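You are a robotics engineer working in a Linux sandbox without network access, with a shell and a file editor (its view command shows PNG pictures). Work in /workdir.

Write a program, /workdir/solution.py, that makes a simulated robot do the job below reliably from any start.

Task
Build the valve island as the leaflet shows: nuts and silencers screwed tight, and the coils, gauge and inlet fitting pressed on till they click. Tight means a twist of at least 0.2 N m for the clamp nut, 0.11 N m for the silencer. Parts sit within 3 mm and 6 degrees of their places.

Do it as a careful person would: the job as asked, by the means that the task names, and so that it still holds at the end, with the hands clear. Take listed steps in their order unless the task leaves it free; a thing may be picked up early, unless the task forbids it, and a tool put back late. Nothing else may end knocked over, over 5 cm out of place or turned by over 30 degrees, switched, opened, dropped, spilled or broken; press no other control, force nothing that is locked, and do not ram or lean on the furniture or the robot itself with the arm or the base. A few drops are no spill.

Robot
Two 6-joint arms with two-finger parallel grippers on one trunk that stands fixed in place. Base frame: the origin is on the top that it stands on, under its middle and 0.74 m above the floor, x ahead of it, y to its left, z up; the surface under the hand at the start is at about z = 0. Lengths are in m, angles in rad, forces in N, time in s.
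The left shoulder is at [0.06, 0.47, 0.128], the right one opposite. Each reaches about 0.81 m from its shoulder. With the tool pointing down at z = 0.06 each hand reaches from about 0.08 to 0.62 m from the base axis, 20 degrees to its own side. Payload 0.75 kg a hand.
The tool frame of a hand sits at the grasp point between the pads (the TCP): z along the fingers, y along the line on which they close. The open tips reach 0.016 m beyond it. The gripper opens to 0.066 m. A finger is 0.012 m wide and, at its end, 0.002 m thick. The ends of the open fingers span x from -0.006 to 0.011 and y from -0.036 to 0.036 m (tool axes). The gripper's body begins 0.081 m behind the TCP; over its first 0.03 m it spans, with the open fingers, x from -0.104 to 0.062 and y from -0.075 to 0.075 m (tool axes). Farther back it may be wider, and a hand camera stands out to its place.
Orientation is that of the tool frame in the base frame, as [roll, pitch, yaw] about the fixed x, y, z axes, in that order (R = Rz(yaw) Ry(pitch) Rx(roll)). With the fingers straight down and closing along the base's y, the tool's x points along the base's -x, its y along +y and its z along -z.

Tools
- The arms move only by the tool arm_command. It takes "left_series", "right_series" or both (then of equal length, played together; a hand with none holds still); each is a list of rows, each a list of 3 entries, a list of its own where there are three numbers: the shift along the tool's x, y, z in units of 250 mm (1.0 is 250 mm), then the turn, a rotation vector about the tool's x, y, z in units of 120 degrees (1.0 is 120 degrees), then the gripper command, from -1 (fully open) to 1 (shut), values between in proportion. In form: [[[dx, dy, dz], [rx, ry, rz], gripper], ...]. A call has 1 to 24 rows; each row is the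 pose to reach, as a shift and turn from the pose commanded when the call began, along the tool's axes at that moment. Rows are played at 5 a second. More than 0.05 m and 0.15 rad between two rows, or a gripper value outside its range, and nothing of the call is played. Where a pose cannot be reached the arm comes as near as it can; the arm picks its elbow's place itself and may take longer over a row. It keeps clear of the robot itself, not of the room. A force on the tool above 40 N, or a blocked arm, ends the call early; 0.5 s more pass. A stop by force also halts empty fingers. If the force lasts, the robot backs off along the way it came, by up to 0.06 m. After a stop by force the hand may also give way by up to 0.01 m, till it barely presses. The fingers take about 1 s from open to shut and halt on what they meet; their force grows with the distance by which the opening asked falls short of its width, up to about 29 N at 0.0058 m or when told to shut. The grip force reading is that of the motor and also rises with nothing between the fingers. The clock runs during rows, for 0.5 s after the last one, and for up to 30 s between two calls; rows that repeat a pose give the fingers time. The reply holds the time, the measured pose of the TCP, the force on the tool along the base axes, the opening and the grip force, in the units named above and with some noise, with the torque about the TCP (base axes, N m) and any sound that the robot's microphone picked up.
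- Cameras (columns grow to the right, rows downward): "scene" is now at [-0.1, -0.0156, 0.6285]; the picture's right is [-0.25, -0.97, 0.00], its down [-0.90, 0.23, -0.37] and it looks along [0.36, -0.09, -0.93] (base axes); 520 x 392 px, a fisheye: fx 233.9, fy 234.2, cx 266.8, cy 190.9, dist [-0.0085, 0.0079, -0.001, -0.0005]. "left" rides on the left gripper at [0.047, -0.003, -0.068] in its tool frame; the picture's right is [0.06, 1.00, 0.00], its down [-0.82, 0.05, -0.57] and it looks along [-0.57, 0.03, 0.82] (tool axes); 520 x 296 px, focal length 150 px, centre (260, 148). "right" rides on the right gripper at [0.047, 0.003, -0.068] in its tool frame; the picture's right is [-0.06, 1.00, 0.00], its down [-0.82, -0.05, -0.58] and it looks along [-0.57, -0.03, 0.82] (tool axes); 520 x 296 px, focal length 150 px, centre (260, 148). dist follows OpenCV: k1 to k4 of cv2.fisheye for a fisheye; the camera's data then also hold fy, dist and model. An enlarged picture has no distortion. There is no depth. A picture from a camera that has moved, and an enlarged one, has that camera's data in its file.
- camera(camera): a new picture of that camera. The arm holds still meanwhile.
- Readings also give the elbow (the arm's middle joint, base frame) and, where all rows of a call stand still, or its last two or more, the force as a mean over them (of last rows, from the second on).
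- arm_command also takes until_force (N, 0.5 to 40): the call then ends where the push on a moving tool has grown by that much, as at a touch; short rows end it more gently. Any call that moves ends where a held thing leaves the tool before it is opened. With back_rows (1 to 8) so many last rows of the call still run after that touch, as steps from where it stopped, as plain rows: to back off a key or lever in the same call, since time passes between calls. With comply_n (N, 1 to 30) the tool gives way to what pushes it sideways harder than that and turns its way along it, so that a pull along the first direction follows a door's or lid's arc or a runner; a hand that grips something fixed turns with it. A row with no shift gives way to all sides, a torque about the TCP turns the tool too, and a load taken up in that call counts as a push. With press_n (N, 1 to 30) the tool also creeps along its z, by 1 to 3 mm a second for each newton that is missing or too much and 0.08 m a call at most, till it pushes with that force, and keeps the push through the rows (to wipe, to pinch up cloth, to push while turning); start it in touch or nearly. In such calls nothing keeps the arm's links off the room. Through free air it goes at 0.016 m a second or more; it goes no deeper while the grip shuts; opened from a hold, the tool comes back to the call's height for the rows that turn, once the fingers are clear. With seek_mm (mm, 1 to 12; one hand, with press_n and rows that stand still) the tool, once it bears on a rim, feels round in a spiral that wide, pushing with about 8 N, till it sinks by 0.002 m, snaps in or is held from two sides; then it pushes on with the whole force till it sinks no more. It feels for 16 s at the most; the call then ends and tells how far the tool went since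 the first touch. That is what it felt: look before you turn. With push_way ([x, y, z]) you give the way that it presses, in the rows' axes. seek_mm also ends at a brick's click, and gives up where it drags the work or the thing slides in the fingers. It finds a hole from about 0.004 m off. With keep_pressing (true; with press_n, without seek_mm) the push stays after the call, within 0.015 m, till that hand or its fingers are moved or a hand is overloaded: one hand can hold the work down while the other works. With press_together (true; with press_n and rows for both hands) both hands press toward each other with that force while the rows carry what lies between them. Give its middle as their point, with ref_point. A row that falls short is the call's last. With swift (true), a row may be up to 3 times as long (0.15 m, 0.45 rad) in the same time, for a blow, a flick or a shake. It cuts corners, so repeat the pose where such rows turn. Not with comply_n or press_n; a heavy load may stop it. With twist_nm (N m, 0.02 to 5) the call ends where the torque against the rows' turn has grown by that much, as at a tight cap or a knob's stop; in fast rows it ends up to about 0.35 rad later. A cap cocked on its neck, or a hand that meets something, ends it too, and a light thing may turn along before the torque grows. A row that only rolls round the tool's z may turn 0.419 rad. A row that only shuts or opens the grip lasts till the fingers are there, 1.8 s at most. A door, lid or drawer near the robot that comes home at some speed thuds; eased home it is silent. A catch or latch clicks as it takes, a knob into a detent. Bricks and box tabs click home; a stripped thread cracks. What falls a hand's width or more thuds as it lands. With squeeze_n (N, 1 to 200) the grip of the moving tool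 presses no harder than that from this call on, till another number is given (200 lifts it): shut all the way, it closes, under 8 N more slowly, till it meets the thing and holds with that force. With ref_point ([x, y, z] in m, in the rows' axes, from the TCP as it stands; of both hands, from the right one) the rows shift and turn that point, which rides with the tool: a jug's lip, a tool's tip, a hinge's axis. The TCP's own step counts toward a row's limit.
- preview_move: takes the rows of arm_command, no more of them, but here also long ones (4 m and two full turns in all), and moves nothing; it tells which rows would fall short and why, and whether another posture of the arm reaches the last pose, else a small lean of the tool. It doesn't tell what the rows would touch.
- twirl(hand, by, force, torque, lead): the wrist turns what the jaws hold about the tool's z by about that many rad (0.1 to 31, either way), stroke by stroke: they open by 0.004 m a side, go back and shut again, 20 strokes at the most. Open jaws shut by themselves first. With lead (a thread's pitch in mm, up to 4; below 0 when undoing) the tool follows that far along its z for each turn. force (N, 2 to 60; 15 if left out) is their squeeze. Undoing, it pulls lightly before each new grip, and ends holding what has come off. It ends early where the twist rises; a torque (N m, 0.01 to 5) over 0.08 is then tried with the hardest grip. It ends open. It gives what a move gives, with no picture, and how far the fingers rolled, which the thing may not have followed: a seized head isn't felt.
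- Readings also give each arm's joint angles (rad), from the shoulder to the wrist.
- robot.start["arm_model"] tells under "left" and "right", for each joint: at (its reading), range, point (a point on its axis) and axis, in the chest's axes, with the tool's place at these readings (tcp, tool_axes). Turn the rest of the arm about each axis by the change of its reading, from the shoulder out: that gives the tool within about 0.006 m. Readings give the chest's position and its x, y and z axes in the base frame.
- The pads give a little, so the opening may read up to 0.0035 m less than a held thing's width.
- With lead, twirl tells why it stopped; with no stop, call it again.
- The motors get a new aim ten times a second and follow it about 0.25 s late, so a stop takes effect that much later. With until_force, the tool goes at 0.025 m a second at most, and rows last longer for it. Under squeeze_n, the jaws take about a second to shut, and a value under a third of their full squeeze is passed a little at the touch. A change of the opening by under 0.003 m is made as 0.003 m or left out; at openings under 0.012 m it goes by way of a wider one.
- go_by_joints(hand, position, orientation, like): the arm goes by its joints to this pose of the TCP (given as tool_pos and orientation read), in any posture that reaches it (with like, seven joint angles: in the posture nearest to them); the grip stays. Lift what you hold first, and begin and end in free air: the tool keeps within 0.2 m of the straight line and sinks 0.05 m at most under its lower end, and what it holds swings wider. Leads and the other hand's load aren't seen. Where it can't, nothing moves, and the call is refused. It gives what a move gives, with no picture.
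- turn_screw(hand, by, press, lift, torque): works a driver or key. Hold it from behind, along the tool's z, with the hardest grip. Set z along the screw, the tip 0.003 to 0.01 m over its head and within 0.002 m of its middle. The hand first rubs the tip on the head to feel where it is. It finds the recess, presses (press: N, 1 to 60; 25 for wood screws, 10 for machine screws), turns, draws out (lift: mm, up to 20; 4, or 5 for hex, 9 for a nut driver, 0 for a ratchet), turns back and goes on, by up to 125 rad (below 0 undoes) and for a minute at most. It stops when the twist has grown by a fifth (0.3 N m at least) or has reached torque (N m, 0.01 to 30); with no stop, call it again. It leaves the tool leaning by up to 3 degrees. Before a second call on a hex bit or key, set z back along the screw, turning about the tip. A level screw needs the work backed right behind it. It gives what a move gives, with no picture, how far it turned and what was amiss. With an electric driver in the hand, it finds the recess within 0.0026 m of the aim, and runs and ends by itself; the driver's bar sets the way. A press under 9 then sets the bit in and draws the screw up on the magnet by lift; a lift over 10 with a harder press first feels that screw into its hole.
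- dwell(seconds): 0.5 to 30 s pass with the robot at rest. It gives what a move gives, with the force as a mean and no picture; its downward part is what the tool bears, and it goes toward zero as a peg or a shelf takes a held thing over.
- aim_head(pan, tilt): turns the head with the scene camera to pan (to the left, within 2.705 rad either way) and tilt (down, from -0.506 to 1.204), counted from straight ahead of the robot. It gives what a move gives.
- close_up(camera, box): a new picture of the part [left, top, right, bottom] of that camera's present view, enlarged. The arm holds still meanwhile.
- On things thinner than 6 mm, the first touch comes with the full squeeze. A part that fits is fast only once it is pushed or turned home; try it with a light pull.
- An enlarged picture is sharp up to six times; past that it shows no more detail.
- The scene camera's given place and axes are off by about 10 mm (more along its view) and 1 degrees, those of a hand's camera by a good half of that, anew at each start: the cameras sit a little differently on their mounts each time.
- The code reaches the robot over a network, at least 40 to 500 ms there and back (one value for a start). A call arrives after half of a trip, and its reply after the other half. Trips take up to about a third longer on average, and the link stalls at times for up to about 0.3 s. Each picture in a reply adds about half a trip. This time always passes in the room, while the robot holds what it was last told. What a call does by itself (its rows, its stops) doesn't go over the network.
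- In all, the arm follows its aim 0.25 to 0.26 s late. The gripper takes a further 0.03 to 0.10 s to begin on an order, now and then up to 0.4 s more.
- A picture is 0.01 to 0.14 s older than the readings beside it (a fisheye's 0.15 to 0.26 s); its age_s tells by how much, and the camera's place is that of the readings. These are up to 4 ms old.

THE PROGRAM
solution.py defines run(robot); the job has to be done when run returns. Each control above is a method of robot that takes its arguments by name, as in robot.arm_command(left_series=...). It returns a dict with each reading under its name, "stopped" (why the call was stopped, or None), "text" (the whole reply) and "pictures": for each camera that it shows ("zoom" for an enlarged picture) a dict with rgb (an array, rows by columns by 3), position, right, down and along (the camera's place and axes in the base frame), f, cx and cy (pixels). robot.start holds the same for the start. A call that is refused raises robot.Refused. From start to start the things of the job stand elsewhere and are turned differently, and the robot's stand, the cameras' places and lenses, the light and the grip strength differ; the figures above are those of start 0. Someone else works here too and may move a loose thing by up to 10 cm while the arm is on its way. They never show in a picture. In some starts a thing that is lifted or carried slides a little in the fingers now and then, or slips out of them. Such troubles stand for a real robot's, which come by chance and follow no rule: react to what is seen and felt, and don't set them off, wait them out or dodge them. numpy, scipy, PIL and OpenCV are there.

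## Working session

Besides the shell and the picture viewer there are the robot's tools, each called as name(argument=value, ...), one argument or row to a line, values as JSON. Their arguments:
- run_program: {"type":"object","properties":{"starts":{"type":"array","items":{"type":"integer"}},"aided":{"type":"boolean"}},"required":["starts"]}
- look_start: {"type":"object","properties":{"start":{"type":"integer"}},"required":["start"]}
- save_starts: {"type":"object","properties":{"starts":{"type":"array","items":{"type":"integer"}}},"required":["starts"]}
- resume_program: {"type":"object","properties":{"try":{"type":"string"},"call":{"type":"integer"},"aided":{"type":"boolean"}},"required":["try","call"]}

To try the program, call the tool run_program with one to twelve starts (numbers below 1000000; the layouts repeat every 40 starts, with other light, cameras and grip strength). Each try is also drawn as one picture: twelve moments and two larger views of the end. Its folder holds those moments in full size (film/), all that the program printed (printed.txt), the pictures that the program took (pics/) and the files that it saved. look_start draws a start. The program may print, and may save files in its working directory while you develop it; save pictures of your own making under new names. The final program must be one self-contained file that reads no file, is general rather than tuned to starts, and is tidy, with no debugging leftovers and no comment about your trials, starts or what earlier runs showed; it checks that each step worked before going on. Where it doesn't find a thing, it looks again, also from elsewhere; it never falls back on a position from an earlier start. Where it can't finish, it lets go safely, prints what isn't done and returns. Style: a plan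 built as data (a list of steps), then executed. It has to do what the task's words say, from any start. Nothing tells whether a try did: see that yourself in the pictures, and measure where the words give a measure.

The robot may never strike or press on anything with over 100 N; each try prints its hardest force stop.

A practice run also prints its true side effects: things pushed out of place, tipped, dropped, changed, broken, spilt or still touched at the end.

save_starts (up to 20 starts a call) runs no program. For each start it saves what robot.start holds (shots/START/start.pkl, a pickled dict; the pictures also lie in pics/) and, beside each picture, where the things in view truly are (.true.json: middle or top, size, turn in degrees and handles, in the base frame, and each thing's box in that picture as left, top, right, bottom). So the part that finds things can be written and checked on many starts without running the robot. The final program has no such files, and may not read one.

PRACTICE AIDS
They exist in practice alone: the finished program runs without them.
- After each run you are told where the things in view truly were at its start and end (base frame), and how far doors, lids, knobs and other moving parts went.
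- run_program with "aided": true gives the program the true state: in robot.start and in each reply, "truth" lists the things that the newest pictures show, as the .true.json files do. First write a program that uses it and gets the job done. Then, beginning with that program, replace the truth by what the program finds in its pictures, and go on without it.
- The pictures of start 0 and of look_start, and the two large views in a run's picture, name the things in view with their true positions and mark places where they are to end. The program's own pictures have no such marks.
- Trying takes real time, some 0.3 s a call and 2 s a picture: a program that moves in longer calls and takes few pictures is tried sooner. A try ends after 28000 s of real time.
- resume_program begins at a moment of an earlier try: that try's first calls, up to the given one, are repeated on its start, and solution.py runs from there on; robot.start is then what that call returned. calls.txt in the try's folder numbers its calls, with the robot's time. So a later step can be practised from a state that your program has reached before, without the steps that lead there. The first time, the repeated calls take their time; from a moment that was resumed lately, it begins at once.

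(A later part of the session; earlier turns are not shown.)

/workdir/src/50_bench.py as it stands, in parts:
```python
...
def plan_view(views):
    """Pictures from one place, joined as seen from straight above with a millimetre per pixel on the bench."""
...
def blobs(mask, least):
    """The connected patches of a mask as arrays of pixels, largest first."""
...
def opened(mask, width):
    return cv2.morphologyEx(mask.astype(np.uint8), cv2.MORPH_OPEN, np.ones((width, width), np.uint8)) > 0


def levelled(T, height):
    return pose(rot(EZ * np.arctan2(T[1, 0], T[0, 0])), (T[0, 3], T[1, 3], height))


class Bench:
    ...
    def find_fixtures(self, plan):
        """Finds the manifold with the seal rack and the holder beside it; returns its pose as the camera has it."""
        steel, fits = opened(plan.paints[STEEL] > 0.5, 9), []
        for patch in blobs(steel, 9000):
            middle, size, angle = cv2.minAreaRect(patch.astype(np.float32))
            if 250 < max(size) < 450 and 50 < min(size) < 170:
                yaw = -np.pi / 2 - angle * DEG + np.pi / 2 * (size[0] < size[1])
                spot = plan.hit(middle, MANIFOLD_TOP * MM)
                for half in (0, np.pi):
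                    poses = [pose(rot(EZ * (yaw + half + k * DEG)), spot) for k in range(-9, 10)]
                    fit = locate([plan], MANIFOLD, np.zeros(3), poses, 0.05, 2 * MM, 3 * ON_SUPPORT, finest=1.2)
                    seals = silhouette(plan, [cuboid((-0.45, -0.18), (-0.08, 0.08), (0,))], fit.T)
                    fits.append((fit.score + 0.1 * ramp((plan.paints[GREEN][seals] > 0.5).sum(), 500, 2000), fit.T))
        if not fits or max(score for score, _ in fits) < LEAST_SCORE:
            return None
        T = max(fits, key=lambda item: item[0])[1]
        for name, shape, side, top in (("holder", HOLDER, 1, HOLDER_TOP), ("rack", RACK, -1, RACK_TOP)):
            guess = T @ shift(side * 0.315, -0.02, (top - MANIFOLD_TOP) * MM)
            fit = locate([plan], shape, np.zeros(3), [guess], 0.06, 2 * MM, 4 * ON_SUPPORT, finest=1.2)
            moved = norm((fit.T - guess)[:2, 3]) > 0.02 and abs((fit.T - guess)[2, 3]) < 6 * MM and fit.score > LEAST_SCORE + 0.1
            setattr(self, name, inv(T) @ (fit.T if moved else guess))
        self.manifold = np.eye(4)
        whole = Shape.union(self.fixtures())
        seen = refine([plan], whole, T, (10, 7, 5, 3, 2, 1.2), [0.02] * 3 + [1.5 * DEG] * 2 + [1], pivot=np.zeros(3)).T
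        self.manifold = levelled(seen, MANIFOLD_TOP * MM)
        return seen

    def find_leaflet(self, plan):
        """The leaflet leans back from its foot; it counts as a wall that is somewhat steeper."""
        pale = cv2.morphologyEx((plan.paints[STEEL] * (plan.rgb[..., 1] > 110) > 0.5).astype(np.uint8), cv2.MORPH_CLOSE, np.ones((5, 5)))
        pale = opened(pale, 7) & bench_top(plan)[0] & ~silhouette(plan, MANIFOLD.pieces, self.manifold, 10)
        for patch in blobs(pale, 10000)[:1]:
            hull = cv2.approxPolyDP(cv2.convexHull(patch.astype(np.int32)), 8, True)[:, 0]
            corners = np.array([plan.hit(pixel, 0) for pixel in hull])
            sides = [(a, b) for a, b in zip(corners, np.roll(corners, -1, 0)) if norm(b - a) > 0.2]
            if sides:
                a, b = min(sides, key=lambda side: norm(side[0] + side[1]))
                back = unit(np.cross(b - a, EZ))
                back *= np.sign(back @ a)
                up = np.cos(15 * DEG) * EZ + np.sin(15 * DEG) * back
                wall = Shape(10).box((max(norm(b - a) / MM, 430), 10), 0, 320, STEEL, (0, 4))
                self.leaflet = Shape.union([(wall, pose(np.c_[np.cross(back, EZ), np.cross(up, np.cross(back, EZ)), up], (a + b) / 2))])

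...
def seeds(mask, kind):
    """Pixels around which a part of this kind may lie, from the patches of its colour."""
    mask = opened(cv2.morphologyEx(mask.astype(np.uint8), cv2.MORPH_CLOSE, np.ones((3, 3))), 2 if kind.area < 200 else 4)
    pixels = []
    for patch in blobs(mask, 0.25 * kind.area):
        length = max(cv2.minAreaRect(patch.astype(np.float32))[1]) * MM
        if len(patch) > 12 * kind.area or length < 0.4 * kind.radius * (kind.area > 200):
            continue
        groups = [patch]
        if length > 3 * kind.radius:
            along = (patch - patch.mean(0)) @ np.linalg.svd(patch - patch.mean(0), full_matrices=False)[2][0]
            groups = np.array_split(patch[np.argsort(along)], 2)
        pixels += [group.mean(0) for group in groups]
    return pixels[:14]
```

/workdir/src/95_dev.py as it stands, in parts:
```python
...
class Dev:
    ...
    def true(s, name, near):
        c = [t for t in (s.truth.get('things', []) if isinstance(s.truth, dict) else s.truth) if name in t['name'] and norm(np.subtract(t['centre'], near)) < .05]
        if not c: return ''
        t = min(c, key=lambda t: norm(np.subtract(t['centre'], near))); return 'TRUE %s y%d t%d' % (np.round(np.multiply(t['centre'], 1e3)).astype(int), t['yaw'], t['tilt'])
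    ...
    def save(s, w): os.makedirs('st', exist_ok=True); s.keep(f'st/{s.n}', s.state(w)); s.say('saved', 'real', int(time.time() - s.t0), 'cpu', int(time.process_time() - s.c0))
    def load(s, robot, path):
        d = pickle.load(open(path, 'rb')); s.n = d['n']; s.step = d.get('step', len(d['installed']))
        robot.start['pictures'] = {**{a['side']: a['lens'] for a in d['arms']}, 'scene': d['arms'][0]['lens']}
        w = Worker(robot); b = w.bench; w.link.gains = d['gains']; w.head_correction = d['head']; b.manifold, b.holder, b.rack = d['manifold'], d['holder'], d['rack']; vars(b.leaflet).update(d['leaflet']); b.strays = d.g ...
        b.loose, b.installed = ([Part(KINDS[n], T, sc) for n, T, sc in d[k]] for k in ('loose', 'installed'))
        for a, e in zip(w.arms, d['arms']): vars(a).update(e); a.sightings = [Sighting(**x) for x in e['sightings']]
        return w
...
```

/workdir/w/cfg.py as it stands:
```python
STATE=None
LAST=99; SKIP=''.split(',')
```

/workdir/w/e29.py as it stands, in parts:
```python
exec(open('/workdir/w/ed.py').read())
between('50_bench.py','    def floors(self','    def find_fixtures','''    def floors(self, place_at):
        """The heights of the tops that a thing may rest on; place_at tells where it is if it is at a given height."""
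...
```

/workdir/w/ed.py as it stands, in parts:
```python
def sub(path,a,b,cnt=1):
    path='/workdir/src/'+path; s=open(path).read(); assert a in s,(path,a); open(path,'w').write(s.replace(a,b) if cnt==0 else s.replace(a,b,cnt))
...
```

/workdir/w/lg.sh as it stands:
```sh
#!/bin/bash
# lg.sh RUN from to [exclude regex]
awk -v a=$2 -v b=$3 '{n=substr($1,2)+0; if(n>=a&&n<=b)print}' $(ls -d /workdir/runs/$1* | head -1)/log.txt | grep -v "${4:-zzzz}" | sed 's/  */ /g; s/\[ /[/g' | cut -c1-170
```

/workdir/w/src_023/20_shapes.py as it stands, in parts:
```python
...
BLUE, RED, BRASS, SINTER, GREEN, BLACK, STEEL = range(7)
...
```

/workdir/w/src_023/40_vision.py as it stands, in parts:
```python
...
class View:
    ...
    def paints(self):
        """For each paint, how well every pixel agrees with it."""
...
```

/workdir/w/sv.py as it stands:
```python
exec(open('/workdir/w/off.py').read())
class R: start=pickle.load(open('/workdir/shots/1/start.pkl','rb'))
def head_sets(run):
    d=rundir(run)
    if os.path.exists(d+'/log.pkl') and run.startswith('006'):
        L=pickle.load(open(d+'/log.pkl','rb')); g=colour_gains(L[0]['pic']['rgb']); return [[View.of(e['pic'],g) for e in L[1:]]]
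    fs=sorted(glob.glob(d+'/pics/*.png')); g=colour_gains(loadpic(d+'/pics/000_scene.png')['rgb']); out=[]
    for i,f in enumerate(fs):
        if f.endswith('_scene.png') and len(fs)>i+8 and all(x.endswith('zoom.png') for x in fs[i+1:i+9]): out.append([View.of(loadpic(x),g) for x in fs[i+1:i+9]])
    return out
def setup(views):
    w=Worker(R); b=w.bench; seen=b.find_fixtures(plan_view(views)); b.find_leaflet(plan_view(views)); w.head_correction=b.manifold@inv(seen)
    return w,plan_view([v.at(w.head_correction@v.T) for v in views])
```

```bash
cd /workdir; export OMP_NUM_THREADS=1 OPENBLAS_NUM_THREADS=1; cp -r src w/src_026; cat > w/f1.py <<'E'
exec(open('/workdir/w/sv.py').read())
V=head_sets('026_start16')[0]; plan=plan_view(V)
steel=plan.paints[STEEL]>0.5
ims=[plan.rgb]
for k in (9,29):
    m=opened(cv2.morphologyEx(steel.astype(np.uint8),cv2.MORPH_CLOSE,np.ones((3,3))) if k>9 else steel,k)
    print(k,[(len(p),cv2.minAreaRect(p.astype(np.float32))) for p in blobs(m,5000)])
    ims.append(np.dstack([m*255]*3))
Image.fromarray(np.vstack([np.nan_to_num(i[250:650,450:1150]).clip(0,255).astype(np.uint8) for i in ims])).save('/workdir/w/c.png')
E
./b.sh; python3 w/f1.py; cat w/off.py; cat w/s1.py; cat b.sh
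```

```text
2684 solution.py
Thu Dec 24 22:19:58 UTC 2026
9 [(93667, ((821.5, 109.0), (218.0, 509.0), 90.0)), (30163, ((840.8611450195312, 410.4794921875), (263.2265319824219, 356.8011169433594), 89.323974609375)), (16309, ((1336.628662109375, 783.4302978515625), (133.47030639648438, 195.2500457763672), 1.8087393045425415)), (12934, ((270.30938720703125, 786.8317260742188), (205.86346435546875, 106.80982208251953), 75.48893737792969)), (11342, ((1262.3868408203125, 659.1519775390625), (144.3477020263672, 241.3475799560547), 48.012786865234375)), (11337, ((792.0, 771.0), (142.0, 106.0), 90.0)), (10566, ((280.70819091796875, 643.6881713867188), (281.1833190917969, 94.55853271484375), 2.629081964492798)), (8789, ((1174.762939453125, 518.209716796875), (210.28643798828125, 70.09220886230469), 7.891703128814697))]
29 [(88450, ((821.0, 108.5), (217.0, 504.0), 90.0)), (25815, ((841.93310546875, 495.3125305175781), (80.82970428466797, 356.65771484375), 89.32596588134766)), (10924, ((1315.5, 817.0), (124.0, 91.0), 90.0)), (10694, ((792.4999389648438, 771.9999389648438), (100.99998474121094, 139.99996948242188), -0.0)), (9686, ((282.4999694824219, 820.9999389648438), (115.99998474121094, 86.99998474121094), 90.0))]
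exec(open('/workdir/w/lib.py').read())
import json,os
def loadpic(p):
    d=json.load(open(p[:-4]+'.json')); d['rgb']=np.array(Image.open(p).convert('RGB')); return d
def rundir(r): return sorted(glob.glob(f'/workdir/runs/{r}*'))[0]
def calls(r):
    L=[]
    with open(rundir(r)+'/calls.pkl','rb') as f:
        while True:
            try: L.append(pickle.load(f))
            except EOFError: return L
def rd(r,side): return pose(Rotation.from_euler("xyz", r[side + "_orientation"]).as_matrix(), r[side + "_tool_pos"])
exec(open('/workdir/w/off.py').read())
DEV.echo=True
class R: start={'pictures':{}}
def mk(run,st):
    d=pickle.load(open(st,'rb')); r=R(); C=calls(run); r.start={}
    for c in C[:12]: r.start.update(c[2])
    r.start['pictures']={}
    return DEV.load(r,st)
def pics(run):
    C=[c for c in calls(run)]; fs=sorted(glob.glob(rundir(run)+'/pics/*.png')); out=[]; n=0; last={}
    P=[(i,c) for i,c in enumerate(C) if c[0] in('close_up','camera')]
    for i,c in P:
        p=list(c[2]['pictures'].values())[0]
        for f in fs:
            j=json.load(open(f[:-4]+'.json'))
            if np.allclose(j['position'],p['position'],atol=2e-4) and abs(j['f']-p['f'])<.2 and abs(j['cx']-p['cx'])<.2:
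                q=dict(p); q['rgb']=np.array(Image.open(f).convert('RGB')); rd={}
                for cc in C[:i+1]: rd.update(cc[2])
                out.append((i+1,c[1]['camera'],q,rd)); break
    return out
def view_of(w,side,p,rd):
    arm=w.arms[side=='right']; w.link.readings.update(rd); arm.read=camera_pose(p)@inv(arm.stated_mount)
    return arm,View.of(p,w.link.gains[side],arm.tool@arm.mount())
#!/bin/bash
# b.sh [RUN CALL [LAST [SKIP]]]
cd /workdir; if [ -n "$1" -a "$1" != - ]; then d=$(ls -d runs/$1* | head -1); echo "STATE='/workdir/$d/st/$2.pkl'"; else echo "STATE=None"; fi > w/cfg.py
echo "LAST=${3:-99}; SKIP='$4'.split(',')" >> w/cfg.py; ./build.sh dev w/cfg.py w/res.py; date
```

View /workdir/w/c.png

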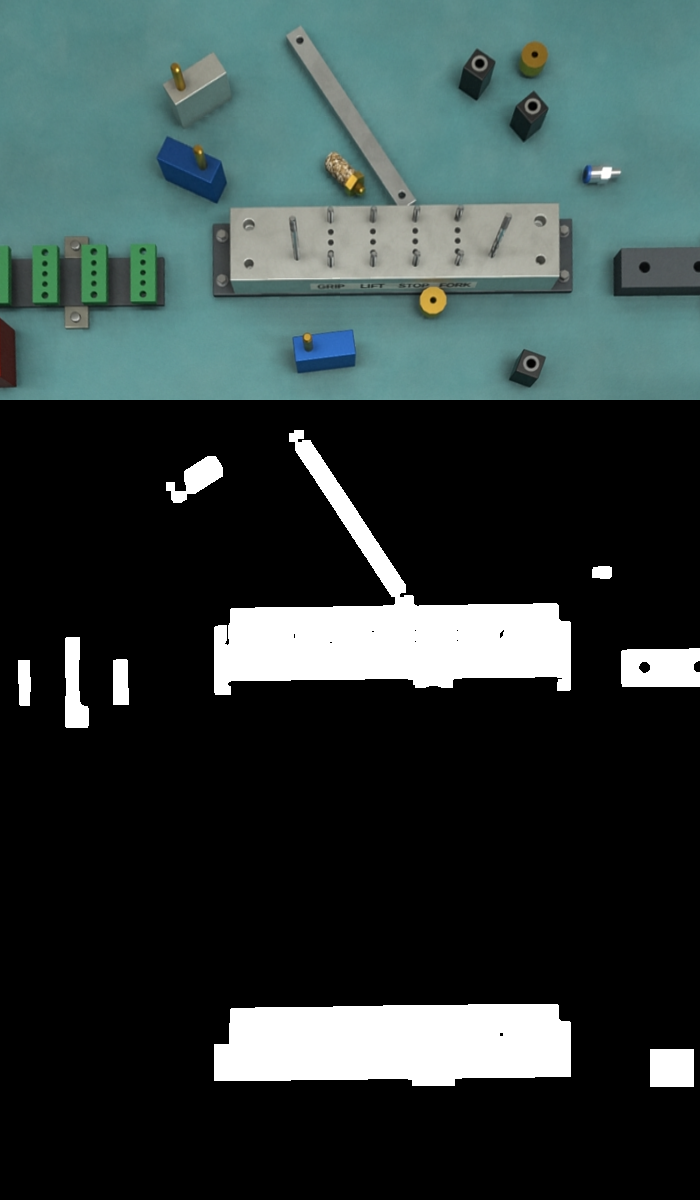

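```bash
cd /workdir; export OMP_NUM_THREADS=1 OPENBLAS_NUM_THREADS=1; python3 - <<'E'
exec(open('/workdir/w/ed.py').read())
sub('50_bench.py','''        steel, fits = opened(plan.paints[STEEL] > 0.5, 9), []
        for patch in blobs(steel, 9000):
''','''        steel, fits = closed(plan.paints[STEEL] > 0.5, 3), []
        for patch in blobs(opened(steel, 29), 9000) + blobs(opened(steel, 9), 9000):
''')
sub('50_bench.py','''def levelled(''','''def closed(mask, width):
    return cv2.morphologyEx(mask.astype(np.uint8), cv2.MORPH_CLOSE, np.ones((width, width), np.uint8)) > 0


def levelled(''')
sub('50_bench.py','''cv2.morphologyEx((plan.paints[STEEL] * (plan.rgb[..., 1] > 110) > 0.5).astype(np.uint8), cv2.MORPH_CLOSE, np.ones((5, 5)))''','''closed(plan.paints[STEEL] * (plan.rgb[..., 1] > 110) > 0.5, 5)''')
sub('50_bench.py','''cv2.morphologyEx(mask.astype(np.uint8), cv2.MORPH_CLOSE, np.ones((3, 3)))''','''closed(mask, 3)''')
E
./b.sh; ls runs/026_start11/st runs/026_start10/st | tr '\n' ' '; w/lg.sh 026_start11 30 100 | head -70
```

```text
2688 solution.py
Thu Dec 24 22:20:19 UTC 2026
runs/026_start10/st: 1013.pkl 1249.pkl 188.pkl 292.pkl 327.pkl 378.pkl 39.pkl 429.pkl 482.pkl 522.pkl 558.pkl 595.pkl 635.pkl 677.pkl 736.pkl 803.pkl 827.pkl 856.pkl 902.pkl 935.pkl 972.pkl  runs/026_start11/st: 142.pkl 197.pkl 248.pkl 300.pkl 330.pkl 356.pkl 38.pkl 385.pkl 412.pkl 463.pkl 489.pkl 527.pkl 606.pkl 95.pkl [31 72s] calibrated [0.92 -0.64 0.97 -1.3 1.24 -2.65 -0.32 -0.37 0.05 -4.87 3.12 1.2 0.82 0.28 0.51] [0.17 0.08 0.19 0.55 -0.2 -4.44 0.4 0. -0.23 0.48 4.03 4.29 -0.1 0.24
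[33 78s] calibrated [0.93 -0.57 0.85 -1.3 1.28 -2.66 -0.34 -0.38 0.05 -4.87 3.12 1.21 0.82 0.28 0.51] [0.17 -0.01 0.31 0.51 -0.28 -4.43 0.39 -0.02 -0.05 0.88 4.1 4.28 -0.
[35 85s] calibrated [1.02 -0.44 0.65 -1.3 1.35 -2.67 -0.38 -0.39 0.06 -4.87 3.12 1.21 0.81 0.29 0.51] [0.03 0.09 0.15 0.51 -0.28 -4.69 0.26 0. -0.04 1.08 4.23 4.24 -0.08 
[37 91s] calibrated [1.04 -0.62 0.92 -1.3 1.26 -2.65 -0.33 -0.37 0.05 -4.87 3.12 1.2 0.82 0.28 0.51] [0.06 0.2 -0.01 0.54 -0.16 -4.69 0.24 -0.02 -0.21 0.95 4.3 4.29 -0.12
[38 98s] survey [('silencer', 0.45)] missing [] strays []
[38 98s] saved real 199 cpu 40
[38 98s] STEP 0 silencer
[38 98s] hop silencer right cost 20.31 legs 3 slant 105.0 checked 65 [257.41 -502.24 9.52 -67.73 -60.17 31.97] -> [138.12 -19.43 9.53 -53.3 110.98 -122.76]
[40 122s] part silencer 0.25 [14.05 3.58 0.48] low 0.97
[40 122s] SETBACK the silencer is not where it was
[52 128s] survey [('silencer', 0.47)] missing [] strays []
[52 128s] hop silencer right cost 25.47 legs 3 slant 105.0 checked 184 [198.17 -484.32 9.53 -21.55 -86.31 -21.05] -> [200.57 11.88 9.53 22.96 -87.94 24.09]
[54 141s] part silencer 0.8 [-3.83 -5.52 -0.48] low -0.02
[55 141s] neighbours 1 0.57 235.81 [2.12 -9.86 -5.15] [0.78 0.11 -3.06]
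[55 141s] hop silencer right cost 25.88 legs 3 slant 105.0 checked 174 [192.71 -478.75 9.97 -19.16 -89.09 -17.46] -> [200.57 11.88 9.53 22.79 -88. 24.26]
[56 146s] > arm_command {} right hand out of reach, approached as far as the arm can: row 2 (row 2: the arm would meet the robot's body; short by 0.005 m and 0.0 rad)
[57 147s] > arm_command {} right hand out of reach, approached as far as the arm can: row 4 (row 4: the arm would meet the robot's body; short by 0.004 m and 0.0 rad)
[58 148s] > arm_command {} right hand out of reach, approached as far as the arm can: row 1 (row 1: the arm would meet the robot's body; short by 0.005 m and 0.017 rad)
[58 148s] at grasp [6.98 5.43 -46.18 -0.32 0.35 0.16] [2.5 -0.6 0.9]
[59 149s] > arm_command {} right hand out of reach, approached as far as the arm can: row 2 (row 2: the arm would meet the robot's body; short by 0.004 m and 0.017 rad)
[59 149s] at grasp [7.01 5.38 -45.97 -0.32 0.35 0.16] [2.2 -0.1 1.2]
[59 149s] SETBACK the fingers did not get down beside the silencer
[60 152s] hop silencer right cost 27.56 legs 3 slant 120.0 checked 134 [192.71 -478.75 9.97 -19.16 -89.09 -17.46] -> [180. -23.75 9.53 -69.73 -68.58 -68.58]
[62 162s] > arm_command {} right hand out of reach, approached as far as the arm can: row 14 (row 14: the arm would meet the robot's body; short by 0.011 m and 0.0 rad)
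[63 163s] > arm_command {} right hand out of reach, approached as far as the arm can: row 1 (row 1: the arm would meet the robot's body; short by 0.004 m and 0.017 rad)
[64 164s] > arm_command {} right hand out of reach, approached as far as the arm can: row 1 (row 1: the arm would meet the robot's body; short by 0.005 m and 0.017 rad)
[65 165s] > arm_command {} right hand out of reach, approached as far as the arm can: row 1 (row 1: the arm would meet the robot's body; short by 0.004 m and 0.017 rad)
[65 165s] SETBACK the right arm does not get there
[66 167s] hop silencer right cost 29.45 legs 3 slant 135.0 checked 237 [192.71 -478.75 9.97 -19.16 -89.09 -17.46] -> [129.43 -101.87 9.53 -110.3 -28.57 -109.81]
[68 179s] > arm_command {} right hand out of reach, approached as far as the arm can: row 13 (row 13: the arm would meet the robot's body; short by 0.011 m and 0.0 rad)
[69 180s] > arm_command {} right hand out of reach, approached as far as the arm can: row 1 (row 1: the arm would meet the robot's body; short by 0.004 m and 0.017 rad)
[70 181s] > arm_command {} right hand out of reach, approached as far as the arm can: row 1 (row 1: the arm would meet the robot's body; short by 0.004 m and 0.017 rad)
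[71 182s] > arm_command {} right hand out of reach, approached as far as the arm can: row 1 (row 1: the arm would meet the robot's body; short by 0.005 m and 0.017 rad)
[71 182s] SETBACK the right arm does not get there
[72 184s] hop silencer right cost 30.93 legs 3 slant 105.0 checked 191 [192.71 -478.75 9.97 -19.16 -89.09 -17.46] -> [200.57 11.88 9.53 22.79 -88. 24.26]
[73 189s] > arm_command {} right hand out of reach, approached as far as the arm can: row 9 (row 9: the arm would meet the robot's body; short by 0.014 m and 0.0 rad)
[74 190s] > arm_command {} right hand out of reach, approached as far as the arm can: row 1 (row 1: the arm would meet the robot's body; short by 0.004 m and 0.017 rad)
[75 191s] > arm_command {} right hand out of reach, approached as far as the arm can: row 1 (row 1: the arm would meet the robot's body; short by 0.005 m and 0.017 rad)
[76 192s] > arm_command {} right hand out of reach, approached as far as the arm can: row 1 (row 1: the arm would meet the robot's body; short by 0.005 m and 0.017 rad)
[76 192s] SETBACK the right arm does not get there
[77 194s] hop silencer right cost 32.56 legs 3 slant 120.0 checked 134 [192.71 -478.75 9.97 -19.16 -89.09 -17.46] -> [180. -23.75 9.53 -69.73 -68.58 -68.58]
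[79 205s] > arm_command {} right hand out of reach, approached as far as the arm can: row 13 (row 13: the arm would meet the robot's body; short by 0.012 m and 0.0 rad)
[80 206s] > arm_command {} right hand out of reach, approached as far as the arm can: row 1 (row 1: the arm would meet the robot's body; short by 0.004 m and 0.017 rad)
[81 207s] > arm_command {} right hand out of reach, approached as far as the arm can: row 1 (row 1: the arm would meet the robot's body; short by 0.004 m and 0.017 rad)
[82 208s] > arm_command {} right hand out of reach, approached as far as the arm can: row 1 (row 1: the arm would meet the robot's body; short by 0.004 m and 0.017 rad)
[82 208s] SETBACK the right arm does not get there
[83 210s] hop silencer right cost 34.45 legs 3 slant 135.0 checked 238 [192.71 -478.75 9.97 -19.16 -89.09 -17.46] -> [129.43 -101.87 9.53 -110.3 -28.57 -109.81]
[85 221s] > arm_command {} right hand out of reach, approached as far as the arm can: row 13 (row 13: the arm would meet the robot's body; short by 0.011 m and 0.0 rad)
[86 222s] > arm_command {} right hand out of reach, approached as far as the arm can: row 1 (row 1: the arm would meet the robot's body; short by 0.004 m and 0.017 rad)
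[87 223s] > arm_command {} right hand out of reach, approached as far as the arm can: row 1 (row 1: the arm would meet the robot's body; short by 0.005 m and 0.017 rad)
[88 224s] > arm_command {} right hand out of reach, approached as far as the arm can: row 1 (row 1: the arm would meet the robot's body; short by 0.004 m and 0.017 rad)
[88 224s] SETBACK the right arm does not get there
[89 226s] hop silencer right cost 35.93 legs 3 slant 105.0 checked 192 [192.71 -478.75 9.97 -19.16 -89.09 -17.46] -> [200.57 11.88 9.53 22.79 -88. 24.26]
[90 230s] > arm_command {} right hand out of reach, approached as far as the arm can: row 8 (row 8: the arm would meet the robot's body; short by 0.015 m and 0.0 rad)
[91 231s] > arm_command {} right hand out of reach, approached as far as the arm can: row 1 (row 1: the arm would meet the robot's body; short by 0.004 m and 0.017 rad)
[92 232s] > arm_command {} right hand out of reach, approached as far as the arm can: row 1 (row 1: the arm would meet the robot's body; short by 0.005 m and 0.017 rad)
[93 233s] > arm_command {} right hand out of reach, approached as far as the arm can: row 1 (row 1: the arm would meet the robot's body; short by 0.004 m and 0.017 rad)
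[93 233s] SETBACK the right arm does not get there
[94 235s] FAILED 0 silencer
[95 238s] saved real 327 cpu 63
[95 238s] STEP 1 silencer
[95 238s] hop silencer right cost 26.02 legs 3 slant 105.0 checked 154 [192.71 -478.75 9.97 -19.16 -89.09 -17.46] -> [161.87 -19.43 9.53 46.1 -81.41 47.46]
[96 242s] > arm_command {} right hand out of reach, approached as far as the arm can: row 10 (row 10: the arm would meet the robot's body; short by 0.01 m and 0.0 rad)
[97 243s] > arm_command {} right hand out of reach, approached as far as the arm can: row 1 (row 1: the arm would meet the robot's body; short by 0.004 m and 0.017 rad)
[98 244s] > arm_command {} right hand out of reach, approached as far as the arm can: row 1 (row 1: the arm would meet the robot's body; short by 0.004 m and 0.017 rad)
[99 245s] > arm_command {} right hand out of reach, approached as far as the arm can: row 1 (row 1: the arm would meet the robot's body; short by 0.005 m and 0.017 rad)
[99 245s] SETBACK the right arm does not get there
[100 247s] hop silencer right cost 28.05 legs 3 slant 120.0 checked 216 [192.71 -478.75 9.97 -19.16 -89.09 -17.46] -> [161.87 -110.57 9.53 -47.34 -80.44 -45.99]
```

```bash
cd /workdir; cat src/60_arm.py
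```

```text
# ---------------------------------------------------------------- the robot

FULL_OPENING = 0.066
STICTION = np.array([3.0, 13.0, 6.5, 3.5, 4.0, 3.5]) * 1e-3      # how far a joint trails its aim, rad
LEAD_SHARE = np.array([0.85, 0.9, 0.8, 0.85, 0.3, 0.8])
ERROR_SPREAD = np.r_[[0.05] * 6, [0.015] * 3, [0.005] * 3, [0.012] * 3]  # joint offsets, sag, camera mount


class Setback(Exception):
    """A move or a check went wrong; the step can be tried again."""


TROUBLES = (Setback, ValueError, ArithmeticError, cv2.error)    # the last three come of pictures that make no sense


class Link:
    """The robot's controls and its latest readings."""

    def __init__(self, robot):
        self.robot = robot
        self.readings, self.sounds = dict(robot.start), ""
        self.gains = {name: colour_gains(picture["rgb"]) for name, picture in robot.start["pictures"].items()}

    def call(self, control, **arguments):
        try:
            reply = getattr(self.robot, control)(**arguments)
        except self.robot.Refused as refusal:
            raise Setback(f"{control} was refused: {refusal}") from refusal
        self.readings.update(reply)
        self.sounds += f" {reply.get('heard', '')}"
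        DEV.call(control, arguments, reply)  #dev
        return reply

    @property
    def heard_click(self):
        return "snap" in self.sounds or "click" in self.sounds

    def picture(self, camera, box=None):
        if box is None:
            return self.call("camera", camera=camera)["pictures"][camera]
        return self.call("close_up", camera=camera, box=[float(v) for v in box])["pictures"]["zoom"]


@dataclass
class Sighting:
    """A known thing as a hand's camera saw it, kept to learn the arm's errors from."""
    joints: np.ndarray      # None for the hand's own fingers
    seen: np.ndarray        # the thing's pose in the camera's frame
    pivot: np.ndarray
    weight: np.ndarray


class Arm:
    """One arm with its hand and camera. Poses that go in and out are true ones, not the motors' readings."""

    def __init__(self, link, side):
        self.link, self.side, self.shoulder = link, side, SHOULDERS[side]
        self.errors = np.zeros(len(ERROR_SPREAD))
        self.sightings = []
        self.grip = FULL_OPENING
        self.aim = self.read = self.reading()
        self.slack = np.zeros(6)
        self.drift = np.eye(4)      # how far off its camera last saw the manifold
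        self.lens = link.robot.start["pictures"][side]
        self.mounts = [inv(self.read) @ camera_pose(self.lens)]
        self.stated_mount = self.mounts[0]
        self.fresh = False

    def reading(self):
        r = self.link.readings
        return pose(Rotation.from_euler("xyz", r[self.side + "_orientation"]).as_matrix(), r[self.side + "_tool_pos"])

    @property
    def opening(self):
        return self.link.readings[self.side + "_opening"]

    @property
    def force(self):
        return np.array(self.link.readings[self.side + "_ft_force"])

    @property
    def twist(self):
        """The torque with which the hand turns what it holds clockwise."""
        return -float(np.dot(self.link.readings[self.side + "_wrist_torque"], self.read[:3, 2]))

    @property
    def joints(self):
        return self.joints_of(self.read)

    def joints_of(self, T):
        wrist = T[:3, 3] - HAND * T[:3, 2] - self.shoulder
        excess = max(0.0, norm(wrist) - (UPPER + FORE - 1e-5))
        return inverse(self.shoulder, shift(*(-excess * unit(wrist))) @ T)

    def deviation(self, q, errors=None):
        """By how much the joints truly stand off their readings."""
        e = self.errors if errors is None else errors
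        pitch = q[..., 1] + q[..., 2] - np.pi / 2
        result = e[:6] + 0 * q
        result[..., 1] += e[6] * (np.sin(q[..., 1] + ELBOW_SET) - 0.6)
        result[..., 3] += e[7] * np.sin(q[..., 3]) * np.sin(q[..., 4])
        result[..., 4] += e[8] * np.cos(pitch + q[..., 4])
        return result

    def tool_at(self, q, errors=None):
        return forward(self.shoulder, q + self.deviation(q, errors))

    @property
    def tool(self):
        return self.tool_at(self.joints)

    def mount(self, errors=None):
        return self.stated_mount @ twist((self.errors if errors is None else errors)[9:])

    def solve(self, T):
        """The joint readings at which the tool truly has this pose, or these poses."""
        q = inverse(self.shoulder, T)
        return q - self.deviation(q - self.errors[:6])

    def effort(self, T):
        """How awkward it is to hold these poses; infinite where the arm cannot."""
        q = self.solve(T)
        room = np.minimum(q - JOINT_LOW, JOINT_HIGH - q)
        bend = q[..., 2] + min(self.errors[2], 0)
        fine = (room > 0.07).all(-1) & (bend > 0.5) & (q[..., 4] > 0.35) & (np.abs(q[..., 0]) < 2.3) & (np.abs(q[..., 3]) < 1.5)
        return np.where(fine, 2 * ramp(bend, 1.0, 0.4) + ramp(room.min(-1), 0.3, 0) + 0.1 * np.abs(q[..., 5]), np.inf)

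    # -- moving

    def rows(self, aims):
        grip = float(np.clip(1 - 2 * self.grip / FULL_OPENING, -1, 1))
        steps = [untwist(inv(self.aim) @ T) for T in aims]
        return {self.side + "_series": [[(s[:3] / 0.25).tolist(), (s[3:] / (120 * DEG)).tolist(), grip] for s in steps]}

    def play(self, aims, **options):
        """Sends poses as the motors count them; returns the last reply."""
        for first in range(0, len(aims), 24):
            batch = aims[first:first + 24]
            reply = self.link.call("arm_command", **self.rows(batch), **options)
            self.aim, self.read, self.fresh = batch[-1], self.reading(), True
            if reply["stopped"] or "press_n" in options or "out of reach" in reply["text"]:
                self.resume()
                break
        return reply

    def resume(self):
        """Takes up the pose in which a stop or one of the robot's own routines has left the arm."""
        self.aim = self.read = self.reading()
        self.slack = np.zeros(6)

    def between(self, stops, pace):
        """Rows that lead through joint angles at a share of the top speed, and slow down at the end."""
        aims, start = [], self.joints_of(self.aim)
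        for end in stops:
            probes = [forward(self.shoulder, start + (end - start) * t) for t in np.linspace(0, 1, 5)]
            longest = np.max([gap(a, b) for a, b in zip(probes, probes[1:])], 0) * 4
            count = int(max(longest[0] / 0.046, longest[1] / 0.138, np.abs(end - start).max() / 0.16) / pace) + 1
            shares = np.arange(1, count + 1) / count
            if end is stops[-1] and longest[0] / count > 5 * MM:
                shares = np.r_[shares[:-1], 1 - 0.4 / count, 1 - 0.12 / count, 1]
            aims += [forward(self.shoulder, start + (end - start) * t) for t in shares]
            start = end
        return aims

    def run(self, stops, pace=1.0, hold=0, free=True, **options):
        """Goes through joint readings, with the aim led by as much as the joints will trail."""
        led, before, lead = [], self.joints, self.slack
        for q in stops:
            change, before = q - before, q
            lead = np.where(np.abs(change) > 4e-4, np.sign(change) * STICTION * LEAD_SHARE, lead)
            led.append(q + lead)
        aims = self.between(led, pace)
        reply = self.play(aims + aims[-1:] * hold, **options)
        if reply["stopped"] and free:
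            raise Setback(f"the {self.side} arm was stopped: {reply['stopped']}")
        if free:
            far = (np.abs(change) > 3 * STICTION) & (np.arange(6) != 4) & (self.aim is aims[-1])
            lag = np.clip(self.joints_of(self.aim) - self.joints, -STICTION, STICTION)
            self.slack = np.where(far, np.sign(change) * STICTION, lag)
            self.aim = forward(self.shoulder, self.joints + self.slack)
        return reply

    def straight(self, start, end):
        """Joint readings along a straight line of the tool; the first step is short, to take up the slack."""
        distance, angle = gap(start, end)
        count = int(max(distance / 0.035, angle / 0.3)) + 1
        shares = np.arange(1, count + 1) / count
        turn = rotvec(start[:3, :3].T @ end[:3, :3])
        stops = [self.solve(pose(start[:3, :3] @ rot(turn * t), start[:3, 3] + (end - start)[:3, 3] * t))
                 for t in (np.r_[1.5 * MM / distance, shares] if distance > 4 * MM else shares)]
        if np.isnan(stops).any():
            raise Setback(f"the {self.side} arm cannot reach there")
        return stops

    def line(self, T, pace=0.5, **options):
        return self.run(self.straight(self.tool, T), pace, **options)

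    def settle(self, T, point=(0, 0, 0), across=0.4 * MM, along=1.0 * MM, yaw=0.5 * DEG, tries=5):
        """Brings a point that rides with the tool to where it is at pose T; the light joints do the fine work."""
        for attempt in range(tries + 1):
            q, tool = self.joints, self.tool
            lever = tool[:3, :3] @ point
            error = np.r_[apply(T, point) - apply(tool, point), rotvec(T[:3, :3] @ tool[:3, :3].T)]
            coarse = abs(error[2]) > along or norm(error[3:5]) > 1.0 * DEG
            if attempt == tries or not coarse and norm(error[:2]) < across and abs(error[5]) < yaw:
                return error
            J = forward(self.shoulder, q + self.deviation(q), True)[1]
            J[:3] += np.cross(J[3:].T, lever).T
            weights = 1 / np.array([0.1 * MM, 0.1 * MM, 0.3 * MM if coarse else 1.0, 0.5 * DEG, 0.5 * DEG, 0.1 * DEG])
            used = np.array([True, coarse, coarse, True, True, True])
            step = np.zeros(6)
            step[used] = np.linalg.lstsq(J[:, used] * weights[:, None], error * weights, rcond=None)[0]
            self.run([q + step], pace=0.1, hold=3)

    def set_grip(self, opening, rows=1):
        self.grip = min(opening, FULL_OPENING)
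        return self.play([self.aim] * rows)

    # -- seeing

    def look(self, around=None):
        """A picture with the camera's true pose; enlarged to the given points, if any."""
        box = None
        if around is not None:
            wide = View.of(self.lens, np.ones(3), self.tool @ self.mount())
            uv = np.clip(wide.project(around), 0, wide.size)
            size = np.clip((np.ptp(uv, axis=0) / wide.size).max() * 1.1, 0.17, 1) * wide.size
            corner = np.clip((uv.min(0) + uv.max(0) - size) / 2, 0, wide.size - size)
            box = (*corner, *(corner + size))
        picture = self.link.picture(self.side, box)
        if self.fresh and len(self.mounts) < 30:
            self.mounts.append(inv(self.read) @ camera_pose(picture))
            self.stated_mount = self.mounts[0] @ twist(np.median([untwist(inv(self.mounts[0]) @ M) for M in self.mounts], 0))
        self.read, self.fresh = camera_pose(picture) @ inv(self.stated_mount), False
        return View.of(picture, self.link.gains[self.side], self.tool @ self.mount())

    def pieces(self):
        """The hand and the links as convex pieces."""
        _, _, elbow, wrist = forward(self.shoulder, self.joints, True)
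        return ([apply(self.tool, corners) for corners in hand_pieces(self.opening)]
                + [np.vstack([ball(end, 0.04), ball(elbow, 0.04)]) for end in (self.shoulder, wrist)])

    def fingers(self, view):
        """The fingers as pieces that hide things in one of this hand's pictures."""
        return moved_solids(finger_solids(self.opening), view.T @ inv(self.mount()))

    def note(self, view, fit, pivot, of_fingers=False):
        """Keeps a good fit of the manifold or of the fingers for the next calibration."""
        floor = np.array([0.25 * MM] * 3 + [0.1 * DEG] * 3) * (1 if of_fingers else 1.6)
        spread = np.linalg.inv(fit.information + np.diag(1 / LOOSE ** 2)) + np.diag(floor ** 2)
        weight = np.linalg.cholesky(np.linalg.inv(spread)).T
        self.sightings.append(Sighting(None if of_fingers else self.joints, inv(view.T) @ fit.T, pivot, weight))

    def misfits(self, errors, manifold):
        result, mount = [errors / ERROR_SPREAD], self.mount(errors)
        for s in self.sightings:
            known = np.eye(4) if s.joints is None else manifold
            T = (np.eye(4) if s.joints is None else self.tool_at(s.joints, errors)) @ mount @ s.seen
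            turn = cv2.Rodrigues(T[:3, :3] @ known[:3, :3].T)[0].ravel()
            result.append(s.weight @ np.r_[apply(T, s.pivot) - apply(known, s.pivot), turn])
        return np.concatenate(result)

    def study_fingers(self, view):
        """Learns from the fingertips in a picture how the camera truly sits on the hand."""
        view, shape, tips = view.at(self.mount()), finger_edges(self.opening), EZ * 0.012
        shape.skin = table_of(np.array(mirrored([[0.004, self.opening / 2 + 0.004, 0]]))[:, 0], unit(EX - EZ), 1, BLACK)
        fit = locate([view], shape, tips, [shift(*(view.eye - tips) * k) for k in (-0.1, -0.05, 0, 0.05, 0.1)],
                     0.014, 1.2 * MM, [0.01] * 3 + [0.8 * DEG] * 3, finest=0.8, level=unit(view.eye - tips))
        DEV.show("fingers", view, shape, fit)  #dev
        if fit.edges > 0.55:
            self.note(view, fit, tips, of_fingers=True)


def calibrate(arms, manifold):
    """Fits the arms' errors and the manifold's place to all sightings; returns the manifold's pose."""
    n = len(ERROR_SPREAD)

    def placed(x):
        return pose(rot(EZ * x[-1]) @ manifold[:3, :3], manifold[:3, 3] + x[-4:-1])

    def misfits(x):
        level = (manifold[2, 3] + x[-2] - MANIFOLD_TOP * MM) / (0.5 * MM)
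        return np.concatenate([arm.misfits(x[k * n:k * n + n], placed(x)) for k, arm in enumerate(arms)]
                              + [[level], x[-4:] / (0.015, 0.015, 1, 0.02)])

    start = np.concatenate([arm.errors for arm in arms] + [np.zeros(4)])
    x = least_squares(misfits, start, x_scale=0.01, loss="soft_l1", f_scale=2, max_nfev=15).x
    for k, arm in enumerate(arms):
        arm.errors = x[k * n:k * n + n]
    DEV.say("calibrated", *[np.r_[a.errors[:9] / DEG, a.errors[9:12] / MM, a.errors[12:] / DEG] for a in arms], DEV.mmdeg(placed(x)), "rms", misfits(x).std())  #dev
    return placed(x)
```

```bash
cd /workdir; export OMP_NUM_THREADS=1 OPENBLAS_NUM_THREADS=1; cat w/sh.py; ls runs/026_start11/dbg | sed -n 25,40p; python3 w/sh.py 026_start11 1 0.75 survey 38 38
```

```text
import sys,glob,re,os
from PIL import Image
# sh.py RUNPREFIX cols scale regex [from to]
run=sorted(glob.glob(f'/workdir/runs/{sys.argv[1]}*'))[0]; cols=int(sys.argv[2]); sc=float(sys.argv[3])
fs=[f for f in sorted(glob.glob(run+'/dbg/*.jpg')) if re.search(sys.argv[4],os.path.basename(f)) and (len(sys.argv)<6 or int(sys.argv[5])<=int(os.path.basename(f)[:4])<=int(sys.argv[6]))][:24]
if os.path.exists('/workdir/w/c.png'): os.remove('/workdir/w/c.png')
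ims=[Image.open(f) for f in fs]; ims=[i.resize((int(i.width*sc),int(i.height*sc)),Image.LANCZOS) for i in ims]
w=max(i.width for i in ims); h=max(i.height for i in ims); W=Image.new('RGB',(w*cols,h*((len(ims)+cols-1)//cols)))
for k,i in enumerate(ims): W.paste(i,((k%cols)*w,(k//cols)*h))
W.save('/workdir/w/c.png'); print(len(ims))
0038_024_survey.jpg
0040_025_silencer.jpg
0052_026_survey.jpg
0054_027_silencer.jpg
0055_028_near.jpg
0145_029_seal_plate.jpg
0146_030_near.jpg
0152_031_held.jpg
0166_032_seal_plate.jpg
0172_033_held.jpg
0173_034_island.jpg
0179_035_held.jpg
0180_036_island.jpg
0193_037_held.jpg
0193_038_island.jpg
0197_039_island.jpg
1
```

View /workdir/w/c.png

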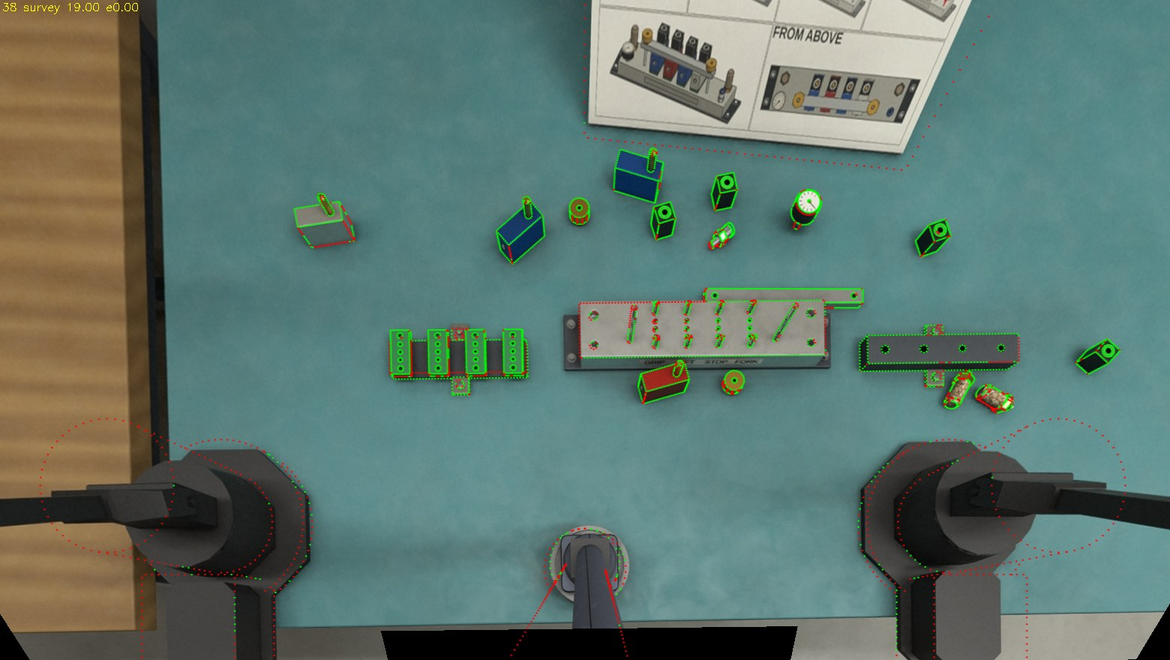

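```bash
cd /workdir; export OMP_NUM_THREADS=1 OPENBLAS_NUM_THREADS=1; python3 w/sh.py 026_start11 2 1 'silencer|near' 39 56; cd w; python3 why.py 026_start11 38 silencer; python3 why.py 026_start11 463 "clamp bar";  python3 why.py 026_start10 1013 "inlet fitting"; w=1; cd ..; w/lg.sh 026_start11 463 490 | head -30; python3 - <<'E'
import json,glob
for s in (11,10,6):
    f=glob.glob(f'/workdir/shots/{s}/pics/*scene*.true.json')
    if f:
        T=json.load(open(f[0])); T=T.get('things',T) if isinstance(T,dict) else T
        print(s,[(t['name'],t['centre'],t['yaw'],t.get('tilt')) for t in T if any(k in t['name'] for k in ('bar','silencer','manifold','fitting','holder'))])
E
```

```text
3
silencer [ 257.41 -502.24    9.52  -67.73  -60.17   31.97] mid [ 236.46 -491.07    9.92] score 0.64 reachable [  0 150]
  right ok own/fingers/body [np.int64(109), np.int64(66), np.int64(117)] all 35
[[30.9  5.3 47.6 15.  90.   1.7]
 [17.   5.3 17.6 15.  90.   1.8]
 [23.8  5.3 39.2 15.  90.   1.6]]
  plan right 20.30512011051178 1.08935546875
silencer [ 213.49 -557.66    7.65  -72.39   29.59    1.69] mid [ 221.9  -535.99   12.51] score 0.45 reachable [  0 212]
  right ok own/fingers/body [np.int64(172), np.int64(200), np.int64(182)] all 141
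[[ 30.7  20.1  44.1  30.6 105.    2.2]
 [ 30.5  11.7  36.1  22.9  60.    1.9]
 [ 30.1  16.9  45.1  30.6 105.    2. ]]
  plan right 10.75908613204956 0.8198158740997314
clamp bar [ 357.22 -260.37    2.98    0.24   -2.22   90.94] mid [ 357.11 -260.51    7.97] score 0.84 reachable [  0 141]
  right ok own/fingers/body [np.int64(141), np.int64(0), np.int64(83)] all 0
[[118.5  -1.   20.2  46.6  45.    2.5]
 [118.1  -1.    7.1  46.6  45.    2.4]
 [118.5  -1.5   6.2  46.6  45.    2.2]]
   no hand can bring the clamp bar to its place
[463 961s] island 1 0.75 1335.85 [-0.81 0.64 -0.59] [-0.18 -0.66 0. ]
[463 961s] seated silver valve 0.73 [-0.28 -0.35 1.82 -0.35 -0.07 -0.54] [0.73 0.73 0.73 0.51]
[463 961s] RESULT silver valve [-0.32 -0.18 1.82 -0.35 -0.07 -0.54] TRUE [300 -210 66] y-90 t0
[463 961s] saved real 798 cpu 97
[463 961s] STEP 10 clamp bar
[465 965s] SETBACK no hand can bring the clamp bar to its place
[468 971s] SETBACK no hand can bring the clamp bar to its place
[470 975s] SETBACK no hand can bring the clamp bar to its place
[472 979s] SETBACK no hand can bring the clamp bar to its place
[472 979s] hop clamp bar right cost 0.42 legs 1 slant 0.0 checked 2 [328.56 -269.89 35.17 4.31 2.15 91.45] -> [286.92 -148.81 70.08 0. 0. 90.7 ]
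[477 988s] eyelet [140. 141. 145. 144. 144. 149. 107. 65. 63.] [-24. -23. -22. -21. -21. -15. -20. 22. 25.]
[477 988s] part clamp bar 0.67 [13.23 -36.64 54.47] low 46.27
[478 988s] neighbours 2 0.41 1708.79 [-1.14 -0.7 -1.04] [0.4 0.33 0.22]
[478 988s] SETBACK no hand can bring the clamp bar to its place
[482 1001s] SETBACK no hand can bring the clamp bar to its place
[485 1007s] SETBACK no hand can bring the clamp bar to its place
[488 1013s] SETBACK no hand can bring the clamp bar to its place
[488 1013s] FAILED 10 clamp bar
[489 1019s] saved real 845 cpu 117
[489 1019s] STEP 18 gauge
[489 1019s] hop gauge right cost 0.19 legs 1 slant 0.0 checked 2 [458.67 -281.48 0.04 0.64 0.02 1.42] -> [280.23 -10.88 20.08 0. 0. 135.7 ]
11 [('clamp bar', [0.356, -0.265, 0.005], -90.0, 0), ('silencer', [0.218, -0.547, 0.009], 149.0, 91)]
10 [('clamp bar', [0.198, -0.141, 0.005], -62.0, 0), ('silencer', [0.207, -0.516, 0.009], -98.0, 91)]
6 [('clamp bar', [0.375, 0.036, 0.005], -73.0, 0), ('silencer', [0.363, -0.147, 0.009], 35.0, 91)]
```

View /workdir/w/c.png

```text
The path /workdir/w/c.png does not exist. Please provide a valid path.
```

```bash
cd /workdir; export OMP_NUM_THREADS=1 OPENBLAS_NUM_THREADS=1; cd w; python3 why.py 026_start10 1013 "inlet fitting"; cd ..; w/lg.sh 026_start10 1013 1100 | head -20; python3 w/sh.py 026_start11 3 0.8 'silencer|near|clamp_bar' 39 480; ls runs/026_start11/dbg | grep -E 'silencer|near|clamp_bar' | tr '\n' ' '
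```

```text
[1013 1946s] island 2 0.72 1787.56 [0.19 -0.35 -0.48] [0.02 -0.19 0.15]
[1013 1946s] seated gauge 0.88 [-0.47 -0.13 -0.41 0.07 0.31 -2.13] [0.88 0.87 0.87 0.43]
[1013 1946s] RESULT gauge [-0.37 -0.15 -0.41 0.07 0.31 -2.13] 
[1013 1946s] saved real 1515 cpu 121
[1013 1946s] STEP 19 inlet fitting
[1024 1954s] survey [] missing ['inlet fitting'] strays [[0.307, -0.018, 0.0], [0.305, -0.061, 0.0]]
[1046 2015s] SETBACK no hand can bring the inlet fitting to its place
[1057 2022s] survey [] missing ['inlet fitting'] strays [[0.307, -0.018, 0.0], [0.305, -0.061, 0.0]]
[1082 2088s] SETBACK no hand can bring the inlet fitting to its place
[1093 2095s] survey [] missing ['inlet fitting'] strays [[0.307, -0.016, 0.0], [0.305, -0.061, 0.0]]
[1100 2122s] hop inlet fitting right cost 11.1 legs 2 slant 30.0 checked 242 [559.75 -394.53 0.01 0.11 0.02 -1.99] -> [130. -90. -0. -0. -0. -120.]
11
0040_025_silencer.jpg 0054_027_silencer.jpg 0055_028_near.jpg 0146_030_near.jpg 0202_042_near.jpg 0254_054_near.jpg 0305_066_near.jpg 0362_085_near.jpg 0389_095_near.jpg 0477_119_clamp_bar.jpg 0478_120_near.jpg 0531_135_near.jpg 
```

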